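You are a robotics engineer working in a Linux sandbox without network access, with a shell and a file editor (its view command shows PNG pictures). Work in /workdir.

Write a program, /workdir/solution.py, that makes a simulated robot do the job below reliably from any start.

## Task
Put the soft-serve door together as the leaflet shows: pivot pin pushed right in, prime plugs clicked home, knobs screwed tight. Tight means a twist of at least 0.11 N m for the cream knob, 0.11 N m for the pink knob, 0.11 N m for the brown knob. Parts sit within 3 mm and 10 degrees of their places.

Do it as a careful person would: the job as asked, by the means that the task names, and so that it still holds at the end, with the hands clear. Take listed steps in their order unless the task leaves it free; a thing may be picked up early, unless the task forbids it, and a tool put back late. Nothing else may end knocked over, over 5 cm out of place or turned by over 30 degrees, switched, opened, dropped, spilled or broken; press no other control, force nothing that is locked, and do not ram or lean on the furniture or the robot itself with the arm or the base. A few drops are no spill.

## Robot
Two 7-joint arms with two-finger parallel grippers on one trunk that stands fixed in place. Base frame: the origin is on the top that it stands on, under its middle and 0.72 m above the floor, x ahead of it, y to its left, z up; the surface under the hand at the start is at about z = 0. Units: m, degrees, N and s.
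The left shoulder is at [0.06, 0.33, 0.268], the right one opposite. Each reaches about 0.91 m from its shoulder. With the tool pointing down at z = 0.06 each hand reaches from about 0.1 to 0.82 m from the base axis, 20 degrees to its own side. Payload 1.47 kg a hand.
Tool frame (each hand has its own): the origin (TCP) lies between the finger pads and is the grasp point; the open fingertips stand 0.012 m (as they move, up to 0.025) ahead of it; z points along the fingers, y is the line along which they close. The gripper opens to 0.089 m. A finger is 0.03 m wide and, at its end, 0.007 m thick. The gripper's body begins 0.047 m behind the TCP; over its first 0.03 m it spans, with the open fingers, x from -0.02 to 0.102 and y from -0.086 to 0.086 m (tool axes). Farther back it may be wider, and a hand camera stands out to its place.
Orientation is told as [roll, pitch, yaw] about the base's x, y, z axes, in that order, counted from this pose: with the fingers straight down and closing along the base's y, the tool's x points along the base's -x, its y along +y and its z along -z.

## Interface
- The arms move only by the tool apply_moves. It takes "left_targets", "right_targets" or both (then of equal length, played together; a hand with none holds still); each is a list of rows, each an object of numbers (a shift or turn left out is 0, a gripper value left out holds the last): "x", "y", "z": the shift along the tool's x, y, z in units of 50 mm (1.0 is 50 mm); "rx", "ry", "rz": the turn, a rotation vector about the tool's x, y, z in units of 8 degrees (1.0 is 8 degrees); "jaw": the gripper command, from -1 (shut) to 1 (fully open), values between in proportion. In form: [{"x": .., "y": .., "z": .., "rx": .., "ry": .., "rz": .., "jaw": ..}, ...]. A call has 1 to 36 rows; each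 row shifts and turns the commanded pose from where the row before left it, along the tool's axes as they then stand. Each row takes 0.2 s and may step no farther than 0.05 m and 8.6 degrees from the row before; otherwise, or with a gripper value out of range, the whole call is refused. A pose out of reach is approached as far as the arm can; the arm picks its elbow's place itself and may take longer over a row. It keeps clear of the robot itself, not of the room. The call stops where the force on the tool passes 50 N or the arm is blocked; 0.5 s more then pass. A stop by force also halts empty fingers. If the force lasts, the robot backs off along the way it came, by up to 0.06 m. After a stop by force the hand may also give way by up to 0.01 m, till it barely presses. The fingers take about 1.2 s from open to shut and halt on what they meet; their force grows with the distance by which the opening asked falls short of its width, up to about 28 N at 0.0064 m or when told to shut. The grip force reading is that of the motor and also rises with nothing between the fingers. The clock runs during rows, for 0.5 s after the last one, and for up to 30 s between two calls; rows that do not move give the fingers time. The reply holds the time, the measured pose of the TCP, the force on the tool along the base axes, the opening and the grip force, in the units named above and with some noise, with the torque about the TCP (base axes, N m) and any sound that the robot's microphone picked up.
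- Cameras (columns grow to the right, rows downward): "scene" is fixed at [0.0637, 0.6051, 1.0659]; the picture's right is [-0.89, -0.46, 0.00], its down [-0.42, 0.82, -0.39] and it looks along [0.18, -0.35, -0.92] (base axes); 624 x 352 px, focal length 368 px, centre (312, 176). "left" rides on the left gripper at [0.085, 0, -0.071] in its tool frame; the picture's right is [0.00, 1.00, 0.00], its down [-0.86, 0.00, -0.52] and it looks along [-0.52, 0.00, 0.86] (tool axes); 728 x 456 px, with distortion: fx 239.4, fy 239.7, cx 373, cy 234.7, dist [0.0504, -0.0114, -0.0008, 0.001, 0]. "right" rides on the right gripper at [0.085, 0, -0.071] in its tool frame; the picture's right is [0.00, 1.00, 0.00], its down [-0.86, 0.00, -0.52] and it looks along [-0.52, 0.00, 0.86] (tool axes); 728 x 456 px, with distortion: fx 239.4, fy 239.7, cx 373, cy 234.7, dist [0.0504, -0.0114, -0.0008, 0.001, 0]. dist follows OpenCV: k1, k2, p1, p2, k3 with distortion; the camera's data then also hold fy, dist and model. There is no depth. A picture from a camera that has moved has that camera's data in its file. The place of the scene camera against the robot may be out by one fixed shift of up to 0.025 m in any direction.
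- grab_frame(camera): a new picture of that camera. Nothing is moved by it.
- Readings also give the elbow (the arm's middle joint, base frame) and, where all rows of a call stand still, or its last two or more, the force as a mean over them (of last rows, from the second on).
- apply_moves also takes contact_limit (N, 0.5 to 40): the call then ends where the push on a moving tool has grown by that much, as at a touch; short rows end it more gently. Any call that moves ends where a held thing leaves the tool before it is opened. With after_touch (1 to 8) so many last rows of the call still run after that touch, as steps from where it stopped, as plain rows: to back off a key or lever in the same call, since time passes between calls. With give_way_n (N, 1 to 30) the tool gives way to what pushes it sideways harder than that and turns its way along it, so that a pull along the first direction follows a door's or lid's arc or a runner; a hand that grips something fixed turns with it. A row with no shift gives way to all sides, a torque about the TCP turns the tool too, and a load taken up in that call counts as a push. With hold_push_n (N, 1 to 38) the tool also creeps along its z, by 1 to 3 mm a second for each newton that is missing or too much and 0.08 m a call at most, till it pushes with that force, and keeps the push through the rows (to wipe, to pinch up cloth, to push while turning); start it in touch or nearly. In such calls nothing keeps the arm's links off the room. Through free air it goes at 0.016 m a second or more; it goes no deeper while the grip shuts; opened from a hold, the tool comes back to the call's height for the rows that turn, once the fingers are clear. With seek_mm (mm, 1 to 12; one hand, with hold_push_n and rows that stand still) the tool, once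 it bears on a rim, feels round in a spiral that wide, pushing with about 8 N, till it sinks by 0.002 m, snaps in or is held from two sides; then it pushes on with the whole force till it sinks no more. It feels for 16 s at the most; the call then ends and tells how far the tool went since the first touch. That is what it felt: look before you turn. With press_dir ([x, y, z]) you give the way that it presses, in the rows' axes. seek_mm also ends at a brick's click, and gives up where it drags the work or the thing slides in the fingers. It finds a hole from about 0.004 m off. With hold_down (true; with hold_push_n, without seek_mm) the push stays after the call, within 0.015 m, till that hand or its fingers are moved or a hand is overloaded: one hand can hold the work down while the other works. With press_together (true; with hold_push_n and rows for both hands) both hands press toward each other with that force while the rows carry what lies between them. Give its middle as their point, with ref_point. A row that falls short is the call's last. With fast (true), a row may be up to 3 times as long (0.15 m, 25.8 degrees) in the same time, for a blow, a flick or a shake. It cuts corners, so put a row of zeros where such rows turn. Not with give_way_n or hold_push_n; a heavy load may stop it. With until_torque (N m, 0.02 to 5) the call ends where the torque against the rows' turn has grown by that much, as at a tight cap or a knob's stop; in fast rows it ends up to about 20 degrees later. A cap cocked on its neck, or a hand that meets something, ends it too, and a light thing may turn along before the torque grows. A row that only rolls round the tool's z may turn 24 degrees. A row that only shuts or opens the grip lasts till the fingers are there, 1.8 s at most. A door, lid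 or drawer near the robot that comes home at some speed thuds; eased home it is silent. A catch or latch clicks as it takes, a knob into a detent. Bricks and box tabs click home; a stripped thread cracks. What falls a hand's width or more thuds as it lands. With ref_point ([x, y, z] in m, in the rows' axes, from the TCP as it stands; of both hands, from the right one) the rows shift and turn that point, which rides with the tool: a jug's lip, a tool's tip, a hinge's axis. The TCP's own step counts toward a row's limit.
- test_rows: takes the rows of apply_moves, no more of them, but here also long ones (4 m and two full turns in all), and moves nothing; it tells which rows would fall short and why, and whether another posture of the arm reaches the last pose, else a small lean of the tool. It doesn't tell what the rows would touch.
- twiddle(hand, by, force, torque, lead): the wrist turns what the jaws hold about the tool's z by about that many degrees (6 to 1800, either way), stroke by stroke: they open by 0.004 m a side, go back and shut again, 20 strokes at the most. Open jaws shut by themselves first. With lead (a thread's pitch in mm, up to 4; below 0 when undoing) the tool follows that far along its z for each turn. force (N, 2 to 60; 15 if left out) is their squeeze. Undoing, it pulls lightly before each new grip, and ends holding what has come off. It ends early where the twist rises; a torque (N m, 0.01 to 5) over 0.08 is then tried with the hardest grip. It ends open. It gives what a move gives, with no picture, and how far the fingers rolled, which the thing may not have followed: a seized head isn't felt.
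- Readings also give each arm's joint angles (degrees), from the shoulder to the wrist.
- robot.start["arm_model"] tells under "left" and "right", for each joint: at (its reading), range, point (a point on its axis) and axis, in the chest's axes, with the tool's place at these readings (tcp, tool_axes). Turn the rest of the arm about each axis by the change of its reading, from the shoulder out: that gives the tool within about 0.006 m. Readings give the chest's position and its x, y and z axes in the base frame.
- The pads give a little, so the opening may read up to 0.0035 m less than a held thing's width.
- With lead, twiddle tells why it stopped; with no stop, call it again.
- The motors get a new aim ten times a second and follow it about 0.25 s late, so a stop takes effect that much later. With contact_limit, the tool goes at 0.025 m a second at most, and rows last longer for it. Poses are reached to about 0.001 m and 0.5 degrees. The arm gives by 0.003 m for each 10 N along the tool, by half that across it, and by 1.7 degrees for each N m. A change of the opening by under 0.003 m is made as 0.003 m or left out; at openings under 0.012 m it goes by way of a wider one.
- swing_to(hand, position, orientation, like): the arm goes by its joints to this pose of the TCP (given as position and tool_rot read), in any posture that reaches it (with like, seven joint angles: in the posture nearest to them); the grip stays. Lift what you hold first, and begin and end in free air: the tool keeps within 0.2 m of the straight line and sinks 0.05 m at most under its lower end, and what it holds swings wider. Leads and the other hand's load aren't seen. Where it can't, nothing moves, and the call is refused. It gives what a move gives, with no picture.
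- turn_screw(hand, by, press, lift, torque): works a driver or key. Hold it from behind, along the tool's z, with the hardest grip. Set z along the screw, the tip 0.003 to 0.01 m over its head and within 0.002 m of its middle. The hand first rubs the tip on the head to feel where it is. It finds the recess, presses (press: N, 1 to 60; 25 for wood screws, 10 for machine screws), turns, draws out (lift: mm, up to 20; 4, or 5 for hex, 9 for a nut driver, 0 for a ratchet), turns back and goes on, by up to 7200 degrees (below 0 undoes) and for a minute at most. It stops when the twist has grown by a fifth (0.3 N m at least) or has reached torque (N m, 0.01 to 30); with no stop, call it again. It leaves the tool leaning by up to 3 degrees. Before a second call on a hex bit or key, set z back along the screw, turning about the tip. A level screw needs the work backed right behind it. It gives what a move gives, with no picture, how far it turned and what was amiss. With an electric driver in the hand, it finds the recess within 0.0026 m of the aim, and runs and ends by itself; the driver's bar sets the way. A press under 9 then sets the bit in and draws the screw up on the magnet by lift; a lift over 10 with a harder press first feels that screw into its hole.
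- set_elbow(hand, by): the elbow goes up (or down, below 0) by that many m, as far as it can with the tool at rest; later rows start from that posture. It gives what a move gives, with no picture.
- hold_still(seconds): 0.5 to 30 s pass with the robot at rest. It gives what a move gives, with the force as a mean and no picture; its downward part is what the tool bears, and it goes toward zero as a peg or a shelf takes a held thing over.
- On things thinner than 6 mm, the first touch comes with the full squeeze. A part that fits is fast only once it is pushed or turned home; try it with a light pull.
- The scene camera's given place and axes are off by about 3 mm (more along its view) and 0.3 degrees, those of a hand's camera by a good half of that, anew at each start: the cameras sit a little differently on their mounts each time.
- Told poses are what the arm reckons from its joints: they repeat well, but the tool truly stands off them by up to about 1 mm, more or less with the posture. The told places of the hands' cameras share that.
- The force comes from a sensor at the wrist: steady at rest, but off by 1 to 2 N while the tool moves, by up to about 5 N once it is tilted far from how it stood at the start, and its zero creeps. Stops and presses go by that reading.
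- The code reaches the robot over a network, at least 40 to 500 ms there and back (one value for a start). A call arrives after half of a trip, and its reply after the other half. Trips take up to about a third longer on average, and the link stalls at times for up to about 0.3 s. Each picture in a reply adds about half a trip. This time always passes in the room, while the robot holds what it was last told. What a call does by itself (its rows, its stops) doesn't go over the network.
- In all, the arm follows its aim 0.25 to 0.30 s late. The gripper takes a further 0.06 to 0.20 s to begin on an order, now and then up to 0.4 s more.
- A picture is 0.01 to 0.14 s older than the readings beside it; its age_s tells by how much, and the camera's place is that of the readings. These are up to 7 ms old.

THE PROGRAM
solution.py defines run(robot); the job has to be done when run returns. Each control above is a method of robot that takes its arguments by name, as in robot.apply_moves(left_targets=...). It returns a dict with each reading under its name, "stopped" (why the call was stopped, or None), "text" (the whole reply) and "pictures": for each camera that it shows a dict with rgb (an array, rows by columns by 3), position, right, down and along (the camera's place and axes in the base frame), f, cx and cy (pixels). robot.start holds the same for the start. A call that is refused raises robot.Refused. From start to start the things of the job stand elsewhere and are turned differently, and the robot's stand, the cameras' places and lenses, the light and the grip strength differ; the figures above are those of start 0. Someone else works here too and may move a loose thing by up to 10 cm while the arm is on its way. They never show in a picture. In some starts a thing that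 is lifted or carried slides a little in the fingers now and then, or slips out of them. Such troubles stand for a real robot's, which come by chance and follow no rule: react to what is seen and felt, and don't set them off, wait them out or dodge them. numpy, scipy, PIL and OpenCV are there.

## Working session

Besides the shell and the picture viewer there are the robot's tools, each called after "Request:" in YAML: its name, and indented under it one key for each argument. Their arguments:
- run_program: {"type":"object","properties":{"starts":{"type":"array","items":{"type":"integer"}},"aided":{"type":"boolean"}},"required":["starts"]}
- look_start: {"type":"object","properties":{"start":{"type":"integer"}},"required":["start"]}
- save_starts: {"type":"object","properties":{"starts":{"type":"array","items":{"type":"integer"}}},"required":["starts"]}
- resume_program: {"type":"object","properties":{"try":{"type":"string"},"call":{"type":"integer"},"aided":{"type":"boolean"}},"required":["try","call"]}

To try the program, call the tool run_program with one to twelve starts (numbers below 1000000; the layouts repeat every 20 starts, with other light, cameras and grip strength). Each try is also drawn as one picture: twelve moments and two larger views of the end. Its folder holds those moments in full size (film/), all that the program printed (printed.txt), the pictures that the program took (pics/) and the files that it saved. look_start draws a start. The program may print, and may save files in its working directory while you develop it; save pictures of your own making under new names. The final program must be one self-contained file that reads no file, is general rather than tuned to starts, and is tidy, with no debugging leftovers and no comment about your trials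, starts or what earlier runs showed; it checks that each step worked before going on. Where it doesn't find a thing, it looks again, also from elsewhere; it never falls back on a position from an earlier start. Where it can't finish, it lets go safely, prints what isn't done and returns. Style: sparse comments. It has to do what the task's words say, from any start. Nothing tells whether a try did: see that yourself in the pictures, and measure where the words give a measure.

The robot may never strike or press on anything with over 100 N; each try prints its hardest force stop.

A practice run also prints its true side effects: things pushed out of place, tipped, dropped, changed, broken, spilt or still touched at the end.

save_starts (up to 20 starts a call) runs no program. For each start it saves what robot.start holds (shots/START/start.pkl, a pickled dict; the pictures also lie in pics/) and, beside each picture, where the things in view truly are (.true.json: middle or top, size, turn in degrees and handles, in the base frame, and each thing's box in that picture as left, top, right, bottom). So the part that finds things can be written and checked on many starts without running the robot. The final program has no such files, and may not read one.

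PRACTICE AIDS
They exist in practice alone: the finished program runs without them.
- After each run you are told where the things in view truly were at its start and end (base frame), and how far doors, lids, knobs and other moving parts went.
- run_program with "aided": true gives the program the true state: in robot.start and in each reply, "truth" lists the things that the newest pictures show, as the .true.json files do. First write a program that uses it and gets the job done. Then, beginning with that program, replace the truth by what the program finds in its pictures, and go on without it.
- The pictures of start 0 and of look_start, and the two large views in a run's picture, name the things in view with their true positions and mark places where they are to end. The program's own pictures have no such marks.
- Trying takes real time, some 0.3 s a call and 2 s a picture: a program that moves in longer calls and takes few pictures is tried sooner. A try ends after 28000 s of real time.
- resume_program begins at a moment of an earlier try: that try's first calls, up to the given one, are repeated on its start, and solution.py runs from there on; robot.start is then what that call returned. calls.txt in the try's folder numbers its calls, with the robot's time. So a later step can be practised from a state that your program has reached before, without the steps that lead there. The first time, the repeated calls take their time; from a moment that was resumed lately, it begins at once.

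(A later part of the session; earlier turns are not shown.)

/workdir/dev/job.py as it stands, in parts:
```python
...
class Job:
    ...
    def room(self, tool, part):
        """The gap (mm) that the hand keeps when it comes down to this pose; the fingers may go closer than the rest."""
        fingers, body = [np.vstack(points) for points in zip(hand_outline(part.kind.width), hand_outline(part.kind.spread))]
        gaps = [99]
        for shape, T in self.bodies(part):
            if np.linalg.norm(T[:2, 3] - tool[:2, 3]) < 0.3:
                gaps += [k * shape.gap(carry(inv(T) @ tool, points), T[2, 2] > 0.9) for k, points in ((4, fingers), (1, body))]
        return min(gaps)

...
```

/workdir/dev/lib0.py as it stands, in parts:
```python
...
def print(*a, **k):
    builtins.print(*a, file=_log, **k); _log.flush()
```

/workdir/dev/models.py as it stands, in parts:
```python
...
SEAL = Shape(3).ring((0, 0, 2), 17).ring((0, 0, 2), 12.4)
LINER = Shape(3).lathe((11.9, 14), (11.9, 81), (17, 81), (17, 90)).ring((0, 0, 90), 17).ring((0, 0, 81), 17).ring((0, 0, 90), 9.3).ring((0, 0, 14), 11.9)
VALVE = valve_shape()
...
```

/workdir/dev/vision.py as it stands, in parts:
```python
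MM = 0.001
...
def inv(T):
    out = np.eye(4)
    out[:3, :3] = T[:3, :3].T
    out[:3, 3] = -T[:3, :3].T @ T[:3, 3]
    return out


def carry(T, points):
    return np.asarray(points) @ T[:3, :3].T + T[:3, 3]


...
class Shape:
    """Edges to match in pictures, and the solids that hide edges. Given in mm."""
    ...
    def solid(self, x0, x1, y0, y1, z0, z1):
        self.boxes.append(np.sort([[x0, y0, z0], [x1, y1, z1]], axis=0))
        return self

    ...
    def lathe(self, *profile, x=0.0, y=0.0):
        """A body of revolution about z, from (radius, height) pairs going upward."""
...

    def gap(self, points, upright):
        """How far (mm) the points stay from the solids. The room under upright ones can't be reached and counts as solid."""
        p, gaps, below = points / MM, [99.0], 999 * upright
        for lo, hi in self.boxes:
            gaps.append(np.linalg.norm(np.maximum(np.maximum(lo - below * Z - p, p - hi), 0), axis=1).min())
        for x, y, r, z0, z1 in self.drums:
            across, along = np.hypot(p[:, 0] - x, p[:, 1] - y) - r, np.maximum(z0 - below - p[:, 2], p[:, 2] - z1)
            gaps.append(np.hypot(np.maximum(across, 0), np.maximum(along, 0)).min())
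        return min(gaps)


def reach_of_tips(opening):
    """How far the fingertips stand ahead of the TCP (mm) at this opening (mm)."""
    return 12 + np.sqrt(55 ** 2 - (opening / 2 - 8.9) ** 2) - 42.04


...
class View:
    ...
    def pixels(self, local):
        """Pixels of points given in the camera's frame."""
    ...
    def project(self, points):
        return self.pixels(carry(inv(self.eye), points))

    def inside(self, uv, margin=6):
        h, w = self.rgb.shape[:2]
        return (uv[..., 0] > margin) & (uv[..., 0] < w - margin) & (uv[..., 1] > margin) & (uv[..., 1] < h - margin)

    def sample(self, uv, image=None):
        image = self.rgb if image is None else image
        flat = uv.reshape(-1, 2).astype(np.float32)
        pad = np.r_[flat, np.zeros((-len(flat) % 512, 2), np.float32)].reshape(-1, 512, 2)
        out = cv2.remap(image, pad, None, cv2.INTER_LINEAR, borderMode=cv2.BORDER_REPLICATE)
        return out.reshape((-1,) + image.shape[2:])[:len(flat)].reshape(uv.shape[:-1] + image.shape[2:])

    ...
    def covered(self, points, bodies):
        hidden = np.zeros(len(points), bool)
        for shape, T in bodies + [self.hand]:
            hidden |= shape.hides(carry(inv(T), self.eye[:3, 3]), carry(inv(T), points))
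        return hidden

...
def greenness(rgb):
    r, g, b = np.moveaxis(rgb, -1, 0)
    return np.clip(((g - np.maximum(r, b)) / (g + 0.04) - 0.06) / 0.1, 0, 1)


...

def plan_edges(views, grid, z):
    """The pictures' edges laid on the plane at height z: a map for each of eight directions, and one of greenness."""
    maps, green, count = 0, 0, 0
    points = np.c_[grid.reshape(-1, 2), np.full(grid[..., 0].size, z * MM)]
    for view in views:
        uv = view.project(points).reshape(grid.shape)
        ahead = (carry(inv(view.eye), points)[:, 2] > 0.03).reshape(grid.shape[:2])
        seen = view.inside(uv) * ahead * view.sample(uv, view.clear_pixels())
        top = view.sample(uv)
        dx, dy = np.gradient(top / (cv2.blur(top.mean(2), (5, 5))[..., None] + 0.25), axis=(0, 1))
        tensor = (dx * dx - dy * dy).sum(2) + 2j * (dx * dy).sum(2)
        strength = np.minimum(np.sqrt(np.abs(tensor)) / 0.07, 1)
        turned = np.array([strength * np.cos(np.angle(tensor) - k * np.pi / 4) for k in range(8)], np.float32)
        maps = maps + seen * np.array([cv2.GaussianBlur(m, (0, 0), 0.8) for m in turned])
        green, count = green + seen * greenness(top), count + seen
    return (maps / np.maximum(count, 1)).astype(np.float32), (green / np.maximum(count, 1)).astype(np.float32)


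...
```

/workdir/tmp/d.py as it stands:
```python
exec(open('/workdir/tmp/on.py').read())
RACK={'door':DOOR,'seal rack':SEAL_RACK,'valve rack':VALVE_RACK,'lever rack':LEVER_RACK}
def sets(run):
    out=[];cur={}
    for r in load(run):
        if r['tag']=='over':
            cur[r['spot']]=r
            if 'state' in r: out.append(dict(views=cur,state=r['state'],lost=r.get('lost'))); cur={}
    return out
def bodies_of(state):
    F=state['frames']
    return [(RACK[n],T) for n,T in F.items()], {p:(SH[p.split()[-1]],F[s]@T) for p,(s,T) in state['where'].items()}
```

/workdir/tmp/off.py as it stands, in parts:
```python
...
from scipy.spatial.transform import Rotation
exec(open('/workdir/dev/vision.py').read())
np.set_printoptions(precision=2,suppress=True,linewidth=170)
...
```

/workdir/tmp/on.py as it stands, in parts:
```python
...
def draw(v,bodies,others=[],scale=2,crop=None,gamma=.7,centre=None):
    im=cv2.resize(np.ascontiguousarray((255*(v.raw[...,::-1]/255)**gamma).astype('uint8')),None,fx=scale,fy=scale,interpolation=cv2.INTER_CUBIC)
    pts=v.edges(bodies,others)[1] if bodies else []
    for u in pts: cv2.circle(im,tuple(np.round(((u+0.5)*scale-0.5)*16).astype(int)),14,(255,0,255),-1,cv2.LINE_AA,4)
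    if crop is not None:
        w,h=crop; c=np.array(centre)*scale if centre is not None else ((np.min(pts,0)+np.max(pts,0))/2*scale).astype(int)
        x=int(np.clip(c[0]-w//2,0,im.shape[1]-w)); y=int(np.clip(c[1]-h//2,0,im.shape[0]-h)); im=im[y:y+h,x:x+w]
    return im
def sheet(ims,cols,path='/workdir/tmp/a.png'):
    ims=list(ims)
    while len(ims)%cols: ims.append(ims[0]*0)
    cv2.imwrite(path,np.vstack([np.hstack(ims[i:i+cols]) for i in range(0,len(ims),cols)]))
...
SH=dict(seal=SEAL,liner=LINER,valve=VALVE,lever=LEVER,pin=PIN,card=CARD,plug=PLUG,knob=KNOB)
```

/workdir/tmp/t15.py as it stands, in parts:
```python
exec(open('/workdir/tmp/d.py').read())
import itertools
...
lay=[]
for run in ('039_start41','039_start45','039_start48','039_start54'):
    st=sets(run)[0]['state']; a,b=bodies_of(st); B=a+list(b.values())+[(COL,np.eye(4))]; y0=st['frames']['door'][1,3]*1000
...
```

View /workdir/tmp/a.png

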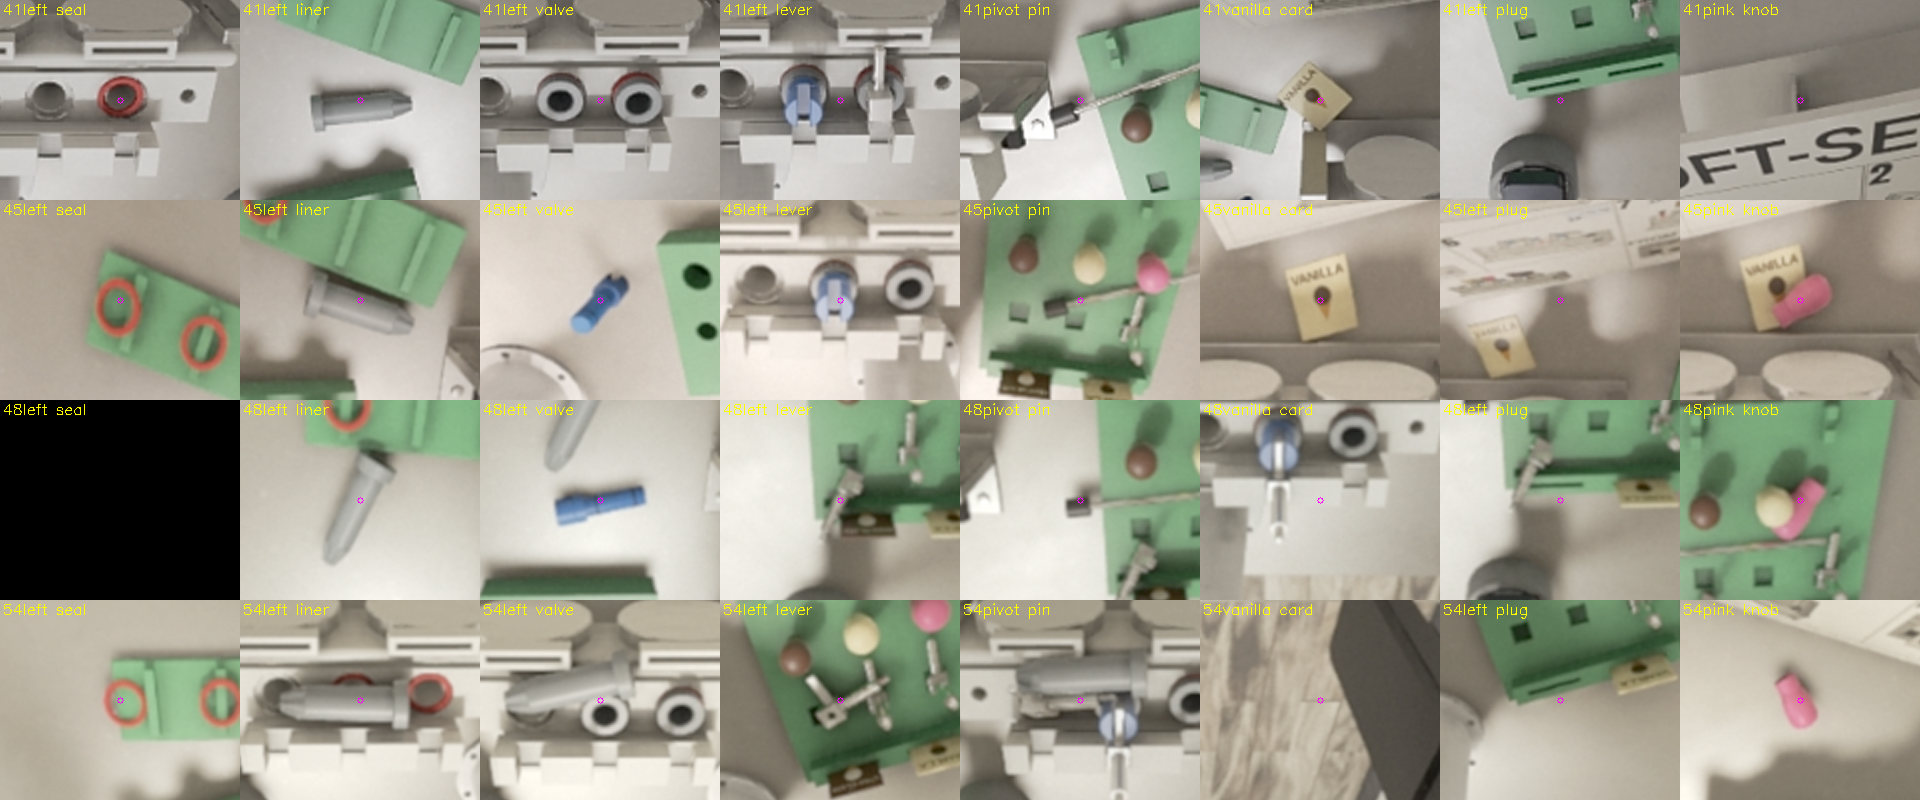

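```bash
cd /workdir && python3 - <<'E'
s=open('dev/vision.py').read()
old=s[s.index("        dx, dy = np.gradient(top /"):s.index("        green, count = green + seen")]
s=s.replace(old,"        maps = maps + seen * directions(top)\n")
s=s.replace("def plan_edges(",'''def directions(image, weight=1, blur=0.8):
    """An image's edges, as a map for each of eight directions across them, counted from its first axis."""
    dx, dy = np.gradient(image / (cv2.blur(image.mean(2), (5, 5))[..., None] + 0.25), axis=(0, 1))
    tensor = (dx * dx - dy * dy).sum(2) + 2j * (dx * dy).sum(2)
    strength = weight * np.minimum(np.sqrt(np.abs(tensor)) / 0.07, 1)
    return np.array([cv2.GaussianBlur(np.float32(strength * np.cos(np.angle(tensor) - k * np.pi / 4)), (0, 0), blur) for k in range(8)])


def plan_edges(''')
open('dev/vision.py','w').write(s)
s=open('dev/models.py').read()
s=s.replace("LINER = Shape(3).lathe((11.9, 14),","LINER = Shape(3).lathe((7.5, 0), (11.9, 14),")
open('dev/models.py','w').write(s)
E
cat > dev/search.py <<'E'


def novelty(before, now):
    """For each pixel, how surely it shows something that the earlier picture from the same spot doesn't."""
    h, w = now.rgb.shape[:2]
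    rays = now.rays(np.stack(np.meshgrid(np.arange(w), np.arange(h)), -1))
    ground = now.eye[:3, 3] + rays * (0.05 - now.eye[2, 3]) / np.minimum(rays[:, 2:], -0.1)
    old, near = before.sample(before.project(ground).reshape(h, w, 2)), np.ones((3, 3))
    change = np.maximum(cv2.erode(old, near) - now.rgb, now.rgb - cv2.dilate(old, near)).max(2) / (old.mean(2) + 0.15)
    return cv2.dilate(np.clip((change - 0.04) / 0.08, 0, 1) * (1 - greenness(now.rgb)), near)


def newcomers(views, news, bodies, moved, middle):
    """Clouds of points that look new from all sides and aren't where parts were moved from or to, the largest first."""
    points = np.mgrid[-60:600:5, -600:600:5, 3:170:6].reshape(3, -1).T * MM + (0, middle, 0)
    signs = []
    for view, new in zip(views, news):
        uv = view.project(points)
        signs.append(np.where(view.inside(uv), view.sample(uv, new), np.nan))
    keep = np.nansum(signs, 0) > 1.4
    points, signs = points[keep], np.array(signs)[:, keep]
    signs[[view.covered(points, bodies) for view in views]] = np.nan
    keep = np.nansum(signs, 0) - 2 * np.nansum(1 - signs, 0) > 1.2
    for shape, T in moved:
        keep &= shape.gaps(carry(inv(T), points)) > 7
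    points, clouds = points[keep], []
    while len(points) > 5 and len(clouds) < 6:
        distance = np.linalg.norm(points[:, None] - points[::len(points) // 300 + 1], axis=2)
        near = distance[:, (distance < 0.03).sum(0).argmax()] < 0.06
        clouds.append(points[near])
        points = points[~near]
    return clouds


def rate(views, maps, shape, turns, places):
    """How well the shape's edges match the direction maps, for many poses at once."""
    step = (len(shape.marks) + 2 * len(shape.flanks)) // 48 + 1
    marks, flanks = shape.marks[::step], shape.flanks[::step]
    axis = turns[:, None, :, 2]
    centres = places[:, None] + axis * flanks[:, 3:4] * MM
    fixed = places[:, None] + marks[:, :3] @ turns.transpose(0, 2, 1) * MM
    tangents = np.concatenate([marks[:, 3:] @ turns.transpose(0, 2, 1), axis.repeat(2 * len(flanks), 1)], 1)
    score = 0
    for view, directed in zip(views, maps):
        side = np.cross(axis, places[:, None] - view.eye[:3, 3])
        side = side / np.linalg.norm(side, axis=2, keepdims=True) * flanks[:, 2:3] * MM
        local = carry(inv(view.eye), np.concatenate([fixed, centres + side, centres - side], 1)).astype(np.float32)
        along = (tangents @ view.eye[:3, :3]).astype(np.float32)
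        du, dv = np.moveaxis(along[..., :2] - local[..., :2] * along[..., 2:] / local[..., 2:], -1, 0)
        u, v = np.moveaxis(np.rint(view.pixels(local)).astype(int), -1, 0)
        k = np.rint(np.arctan2(-dv, du) * 8 / np.pi).astype(int) % 8
        score = score + directed[k, v.clip(0, directed.shape[1] - 1), u.clip(0, directed.shape[2] - 1)].mean(1)
    return score


def guess_poses(views, maps, shape, length, cloud):
    """The poses of a shape that reach into the cloud and match best, from many tried at random and then improved."""
    rng, count = np.random.default_rng(0), 30000
    angles = np.c_[rng.uniform(0, 360, count), rng.normal(90, 25, count), rng.uniform(0, 360, count)]
    angles[::8, 1] = np.degrees(np.arccos(rng.uniform(-1, 1, len(angles[::8]))))
    turns = Rotation.from_euler('ZYZ', angles, degrees=True).as_matrix()
    places = rng.choice(cloud, count) - turns[:, :, 2] * rng.uniform(0, length * MM, (count, 1))
    scores = np.concatenate([rate(views, maps, shape, turns[i:i + 5000], places[i:i + 5000]) for i in range(0, count, 5000)])
    for keep, mm in ((300, 5), (200, 4), (120, 3), (80, 3), (60, 2), (40, 2), (30, 1)):
        best = np.argsort(-scores)[:keep]
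        twist = rng.normal(0, mm / (length / 2 + 15), (keep, 24, 3)) * (1, 1, 3)
        shift = rng.normal(0, 0.7 * mm * MM, (keep, 24, 3))
        twist[:, 0] = shift[:, 0] = 0
        tried = turns[best, None] @ Rotation.from_rotvec(twist.reshape(-1, 3)).as_matrix().reshape(keep, -1, 3, 3)
        spots = places[best, None] + shift + (turns[best, None] - tried)[..., 2] * length / 2 * MM
        rated = rate(views, maps, shape, tried.reshape(-1, 3, 3), spots.reshape(-1, 3)).reshape(keep, -1)
        won = np.arange(keep), rated.argmax(1)
        turns, places, scores = tried[won], spots[won], rated[won]
    return [(scores[i], np.r_[np.c_[turns[i], places[i]], [[0, 0, 0, 1]]]) for i in np.argsort(-scores)]
E
python3 - <<'E'
s=open('/workdir/dev/vision.py').read()
a=s.index("    def gap(self"); b=s.index("def reach_of_tips")
s=s[:a]+'''    def gaps(self, points, upright=False):
        """How far (mm) each point stays from the solids. The room under upright ones can't be reached and counts as solid."""
        p, gaps, below = points / MM, [np.full(len(points), 99.0)], 999 * upright
        for lo, hi in self.boxes:
            gaps.append(np.linalg.norm(np.maximum(np.maximum(lo - below * Z - p, p - hi), 0), axis=1))
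        for x, y, r, z0, z1 in self.drums:
            across, along = np.hypot(p[:, 0] - x, p[:, 1] - y) - r, np.maximum(z0 - below - p[:, 2], p[:, 2] - z1)
            gaps.append(np.hypot(np.maximum(across, 0), np.maximum(along, 0)))
        return np.min(gaps, 0)


'''+s[b:]
open('/workdir/dev/vision.py','w').write(s)
s=open('/workdir/dev/job.py').read()
s=s.replace("shape.gap(carry(inv(T) @ tool, points), T[2, 2] > 0.9) for","shape.gaps(carry(inv(T) @ tool, points), T[2, 2] > 0.9).min() for")
open('/workdir/dev/job.py','w').write(s)
E
cat > tmp/t16.py <<'E'
exec(open('/workdir/tmp/d.py').read())
import sys
LEN=dict(seal=4,liner=90,valve=82,lever=71,pin=174,card=60,plug=40,knob=48)
ims=[]
for run in ('039_start41','039_start45','039_start48','039_start54'):
    S=sets(run); 
    for k in range(1,len(S)):
        t0=time.time(); sort=S[k]['lost'].split()[-1]
        pairs=[(view(S[k-1]['views'][s]),view(S[k]['views'][s])) for s in S[k]['views'] if s in S[k-1]['views']]
        a,b=bodies_of(S[k]['state']); _,b0=bodies_of(S[k-1]['state'])
        moved=[x for A,B in((b,b0),(b0,b)) for n,x in A.items() if n not in B or np.abs(B[n][1]-x[1]).max()>.02]
        views=[p[1] for p in pairs]; news=[novelty(*p) for p in pairs]
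        cl=newcomers(views,news,a+list(b.values()),moved,S[k]['state']['frames']['door'][1,3])
        maps=[directions(v.rgb,n,1.2) for v,n in zip(views,news)]
        G=sorted([guess_poses(views,maps,SH[sort],LEN[sort],c)[0] for c in cl],key=lambda g:-g[0])
        def tr(s): return {tuple((np.array(t['centre'])*1000).round().astype(int).tolist())+(t['tilt'],) for r in s['views'].values() for t in r['truth'] if sort in t['name']}
        known=[carry(T,(0,0,0.02))*1000 for n,(sh,T) in b.items() if sort in n]
        new=[t for t in tr(S[k]) if all(np.linalg.norm(np.subtract(t[:2],o[:2]))>2 for o in list(tr(S[k-1]))+known)]
        print(run[-2:],sort,new[:1],[(round(float(s),2),*(carry(T,(0,0,LEN[sort]/2e3))*1000).round().astype(int).tolist(),round(np.degrees(np.arccos(T[2,2])))) for s,T in G[:3]],round(time.time()-t0))
        if G:
            T=G[0][1]; c=carry(T,(0,0,LEN[sort]/2e3)); v=min(views,key=lambda v:np.linalg.norm(v.project(c[None])[0]-(373,150)))
            im=draw(v,[(SH[sort],T)],scale=2.5,crop=(240,200),centre=v.project(c[None])[0])
        else: im=np.zeros((200,240,3),'uint8')
        cv2.putText(im,run[-2:]+sort,(2,14),0,.5,(0,255,255),1); ims.append(im)
sheet(ims,8)
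E
sed -i "s/astype(int)),14,(255,0,255)/astype(int)),10,(255,0,255)/" tmp/on.py; timeout 570 python3 tmp/t16.py
```

```text
41 seal [(237, 198, 125, 173)] [(2.95, 238, 197, 127, 177)] 3
41 liner [(235, 523, 14, 86)] [(1.83, 214, 250, 96, 34), (1.47, 237, 523, 1, 117), (1.4, 238, 531, 15, 103)] 11
41 valve [(152, 453, 12, 86)] [(1.37, 214, 244, 118, 131), (1.18, 156, 466, -3, 120), (1.01, 170, 442, 43, 146)] 11
41 lever [(252, 199, 125, 180)] [(0.96, 256, 273, 132, 87), (0.82, 208, 269, 141, 136), (0.46, 71, 274, 10, 55)] 6
41 pin [(278, 15, 18, 90)] [(1.81, 280, 11, 18, 83), (1.79, 281, 13, 20, 82), (1.71, 291, -29, 15, 106)] 11
41 card [(322, 387, 5, 94)] [(2.89, 323, 388, 6, 92), (1.43, 253, 306, 113, 109), (1.13, 162, -100, 59, 65)] 13
41 plug [(257, 411, 10, 94)] [(1.22, 279, 195, 144, 27), (1.22, 169, 457, 10, 71), (0.79, 254, 419, 10, 139)] 25
41 knob [(229, 194, 19, 90)] [(1.0, 585, 409, 41, 72), (0.87, 538, 425, 129, 134), (0.65, 75, 485, 79, 118)] 7
45 seal [(388, 50, 18, 160)] [(3.18, 389, 51, 18, 19)] 3
45 liner [(310, -24, 14, 86)] [(1.62, 251, -247, 159, 153), (1.35, 206, -291, 96, 48), (1.26, 356, -47, 7, 64)] 12
45 valve [(190, 207, 41, 180)] [(2.09, 188, 211, 41, 178), (1.89, 195, 202, 46, 168), (1.43, 212, -253, 116, 130)] 11
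45 lever [(756, -87, 7, 94)] [(0.78, 201, -273, 127, 141), (0.4, 518, -432, 75, 100), (0.36, 526, -365, 151, 128)] 6
45 pin [(204, -574, 20, 87)] [(1.55, 196, -567, 13, 122), (1.55, 197, -564, 15, 123), (1.46, 198, -556, 21, 57)] 7
45 card [(332, -274, 2, 90)] [(2.87, 331, -273, 3, 92), (1.37, 80, -553, 19, 131), (1.27, 102, -539, 44, 60)] 5
45 plug [] [(1.29, 277, -307, 146, 25), (0.97, 184, -75, 14, 143), (0.67, 402, -332, -3, 124)] 12
45 knob [] [(2.32, 325, -294, 15, 80), (1.06, 206, -599, 33, 63)] 4
48 seal [(382, 521, 21, 180)] [] 1
48 liner [(306, 518, 14, 86)] [(1.57, 254, 252, 157, 151), (1.54, 217, 253, 88, 26), (1.48, 307, 521, 9, 85)] 10
48 valve [(235, 495, 12, 86)] [(1.75, 243, 498, 29, 70), (1.37, 250, 494, 50, 53), (1.33, 238, 249, 136, 132)] 12
48 lever [(179, -21, 53, 62)] [(1.31, 160, -33, 23, 113), (0.84, 198, 241, 115, 155)] 4
48 pin [(244, -47, 18, 90)] [(1.57, 242, -49, 14, 85), (1.57, 243, -49, 16, 89), (0.63, 208, 250, 138, 157)] 8
48 card [] [] 2
48 plug [] [(1.34, 276, 194, 146, 26), (0.91, 127, 522, 47, 126), (0.69, 147, -50, 45, 104)] 8
48 knob [] [(1.89, 302, -101, 43, 43), (0.92, 293, -106, 65, 133), (0.55, 206, 292, 142, 64)] 7
54 seal [(325, 201, 13, 180)] [(2.86, 327, 202, 16, 6)] 3
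54 liner [(236, -144, 139, 86)] [(1.63, 237, -143, 141, 87), (1.63, 234, -143, 136, 84), (1.5, 216, -186, 95, 41)] 8
54 valve [(208, 25, 12, 86)] [(1.32, 231, -147, 130, 52), (1.27, 236, -205, 135, 135), (1.01, 209, 33, -3, 114)] 12
54 lever [(229, -450, 27, 81)] [(1.7, 205, -470, 12, 116), (1.64, 222, -431, 53, 45), (0.79, 218, -133, 150, 134)] 6
54 pin [(336, -446, 36, 96)] [(1.24, 234, -112, 134, 145), (1.13, 250, -119, 157, 128), (1.11, 321, -418, 16, 124)] 13
54 card [] [(0.77, -44, -180, 2, 73), (0.25, -76, -579, 130, 58)] 5
54 plug [] [(1.28, 280, -206, 151, 26), (0.72, 133, -462, 40, 118), (0.66, 139, -452, 50, 123)] 7
54 knob [] [(2.7, 421, -90, 14, 83), (1.09, 527, -300, 66, 106), (1.06, 567, -309, 98, 109)] 10
```

View /workdir/tmp/a.png

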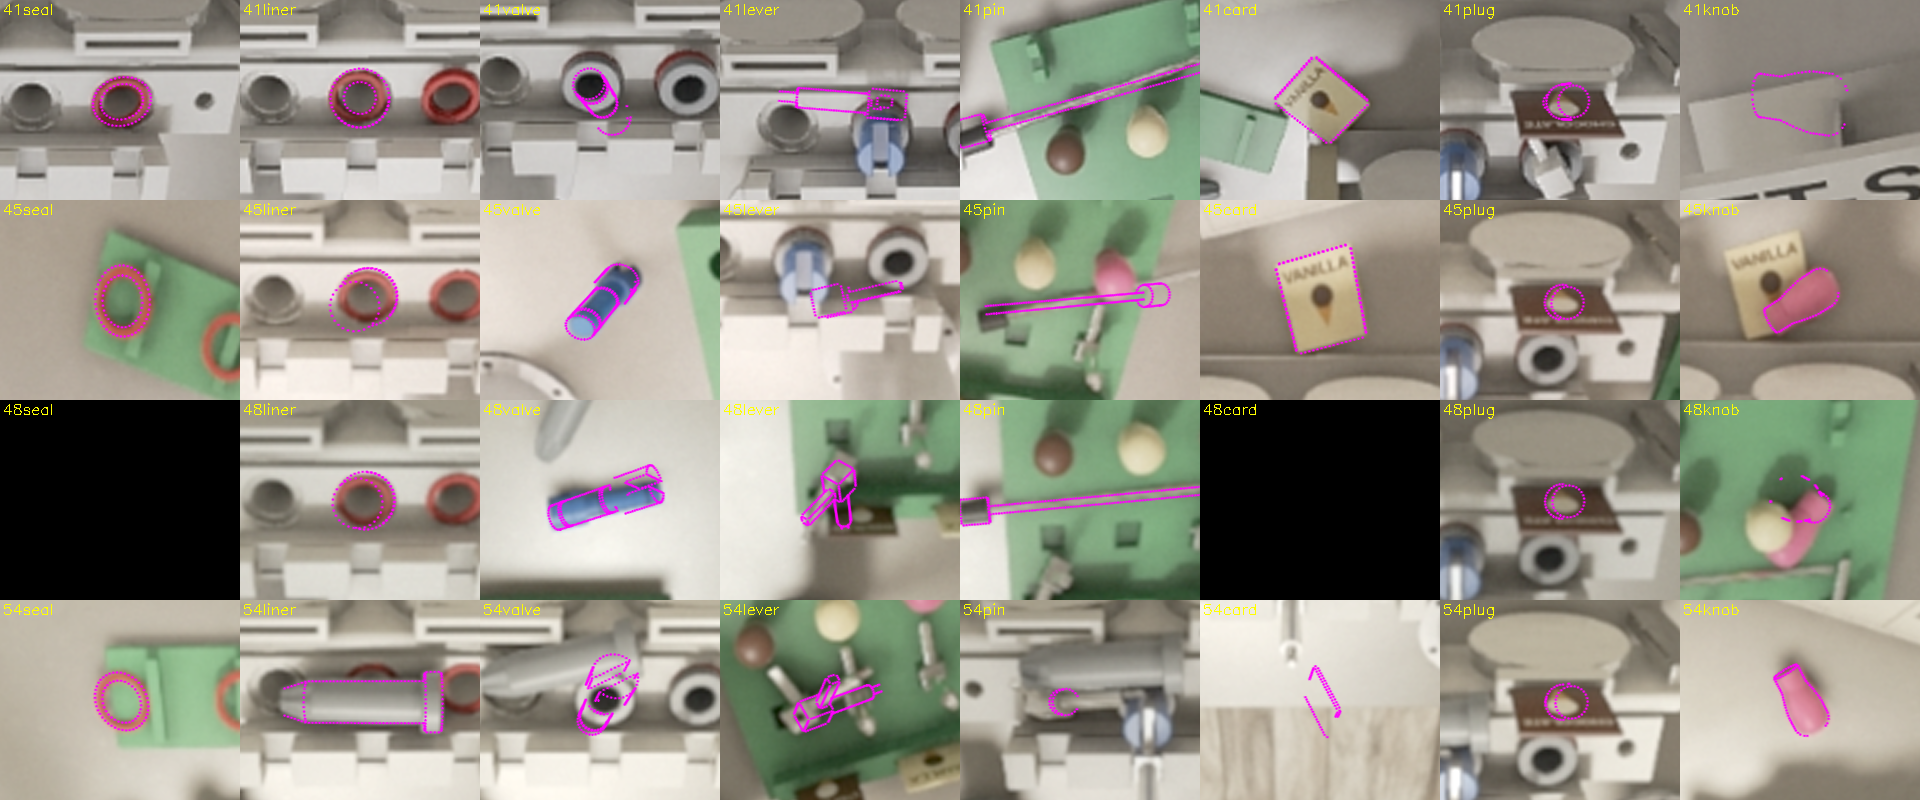

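```bash
cd /workdir; cat build.sh mk.sh; wc -l dev/*.py
```

```text
#!/bin/bash
cd /workdir; ./mk.sh head.py debug.py vision.py models.py hand.py job.py; python3 -m pyflakes solution.py 2>/dev/null | head; python3 -c "import ast;ast.parse(open('solution.py').read())"
#!/bin/bash
cd /workdir/dev; cat "$@" > ../solution.py
    48 dev/debug.py
    15 dev/e1.py
    30 dev/e10.py
    20 dev/e11.py
    17 dev/e12.py
    14 dev/e13.py
    23 dev/e14.py
    13 dev/e15.py
    31 dev/e16.py
    56 dev/e17.py
    10 dev/e18.py
    25 dev/e19.py
    14 dev/e2.py
     7 dev/e20.py
    17 dev/e21.py
    21 dev/e22.py
    15 dev/e3.py
    23 dev/e4.py
    27 dev/e5.py
    42 dev/e6.py
    13 dev/e7.py
    15 dev/e8.py
    30 dev/e9.py
   140 dev/hand.py
    99 dev/hand0.py
     7 dev/head.py
   511 dev/job.py
   370 dev/job_v1.py
    54 dev/kin.py
    39 dev/lib0.py
    47 dev/models.py
    74 dev/search.py
   406 dev/vision.py
  2273 total
```

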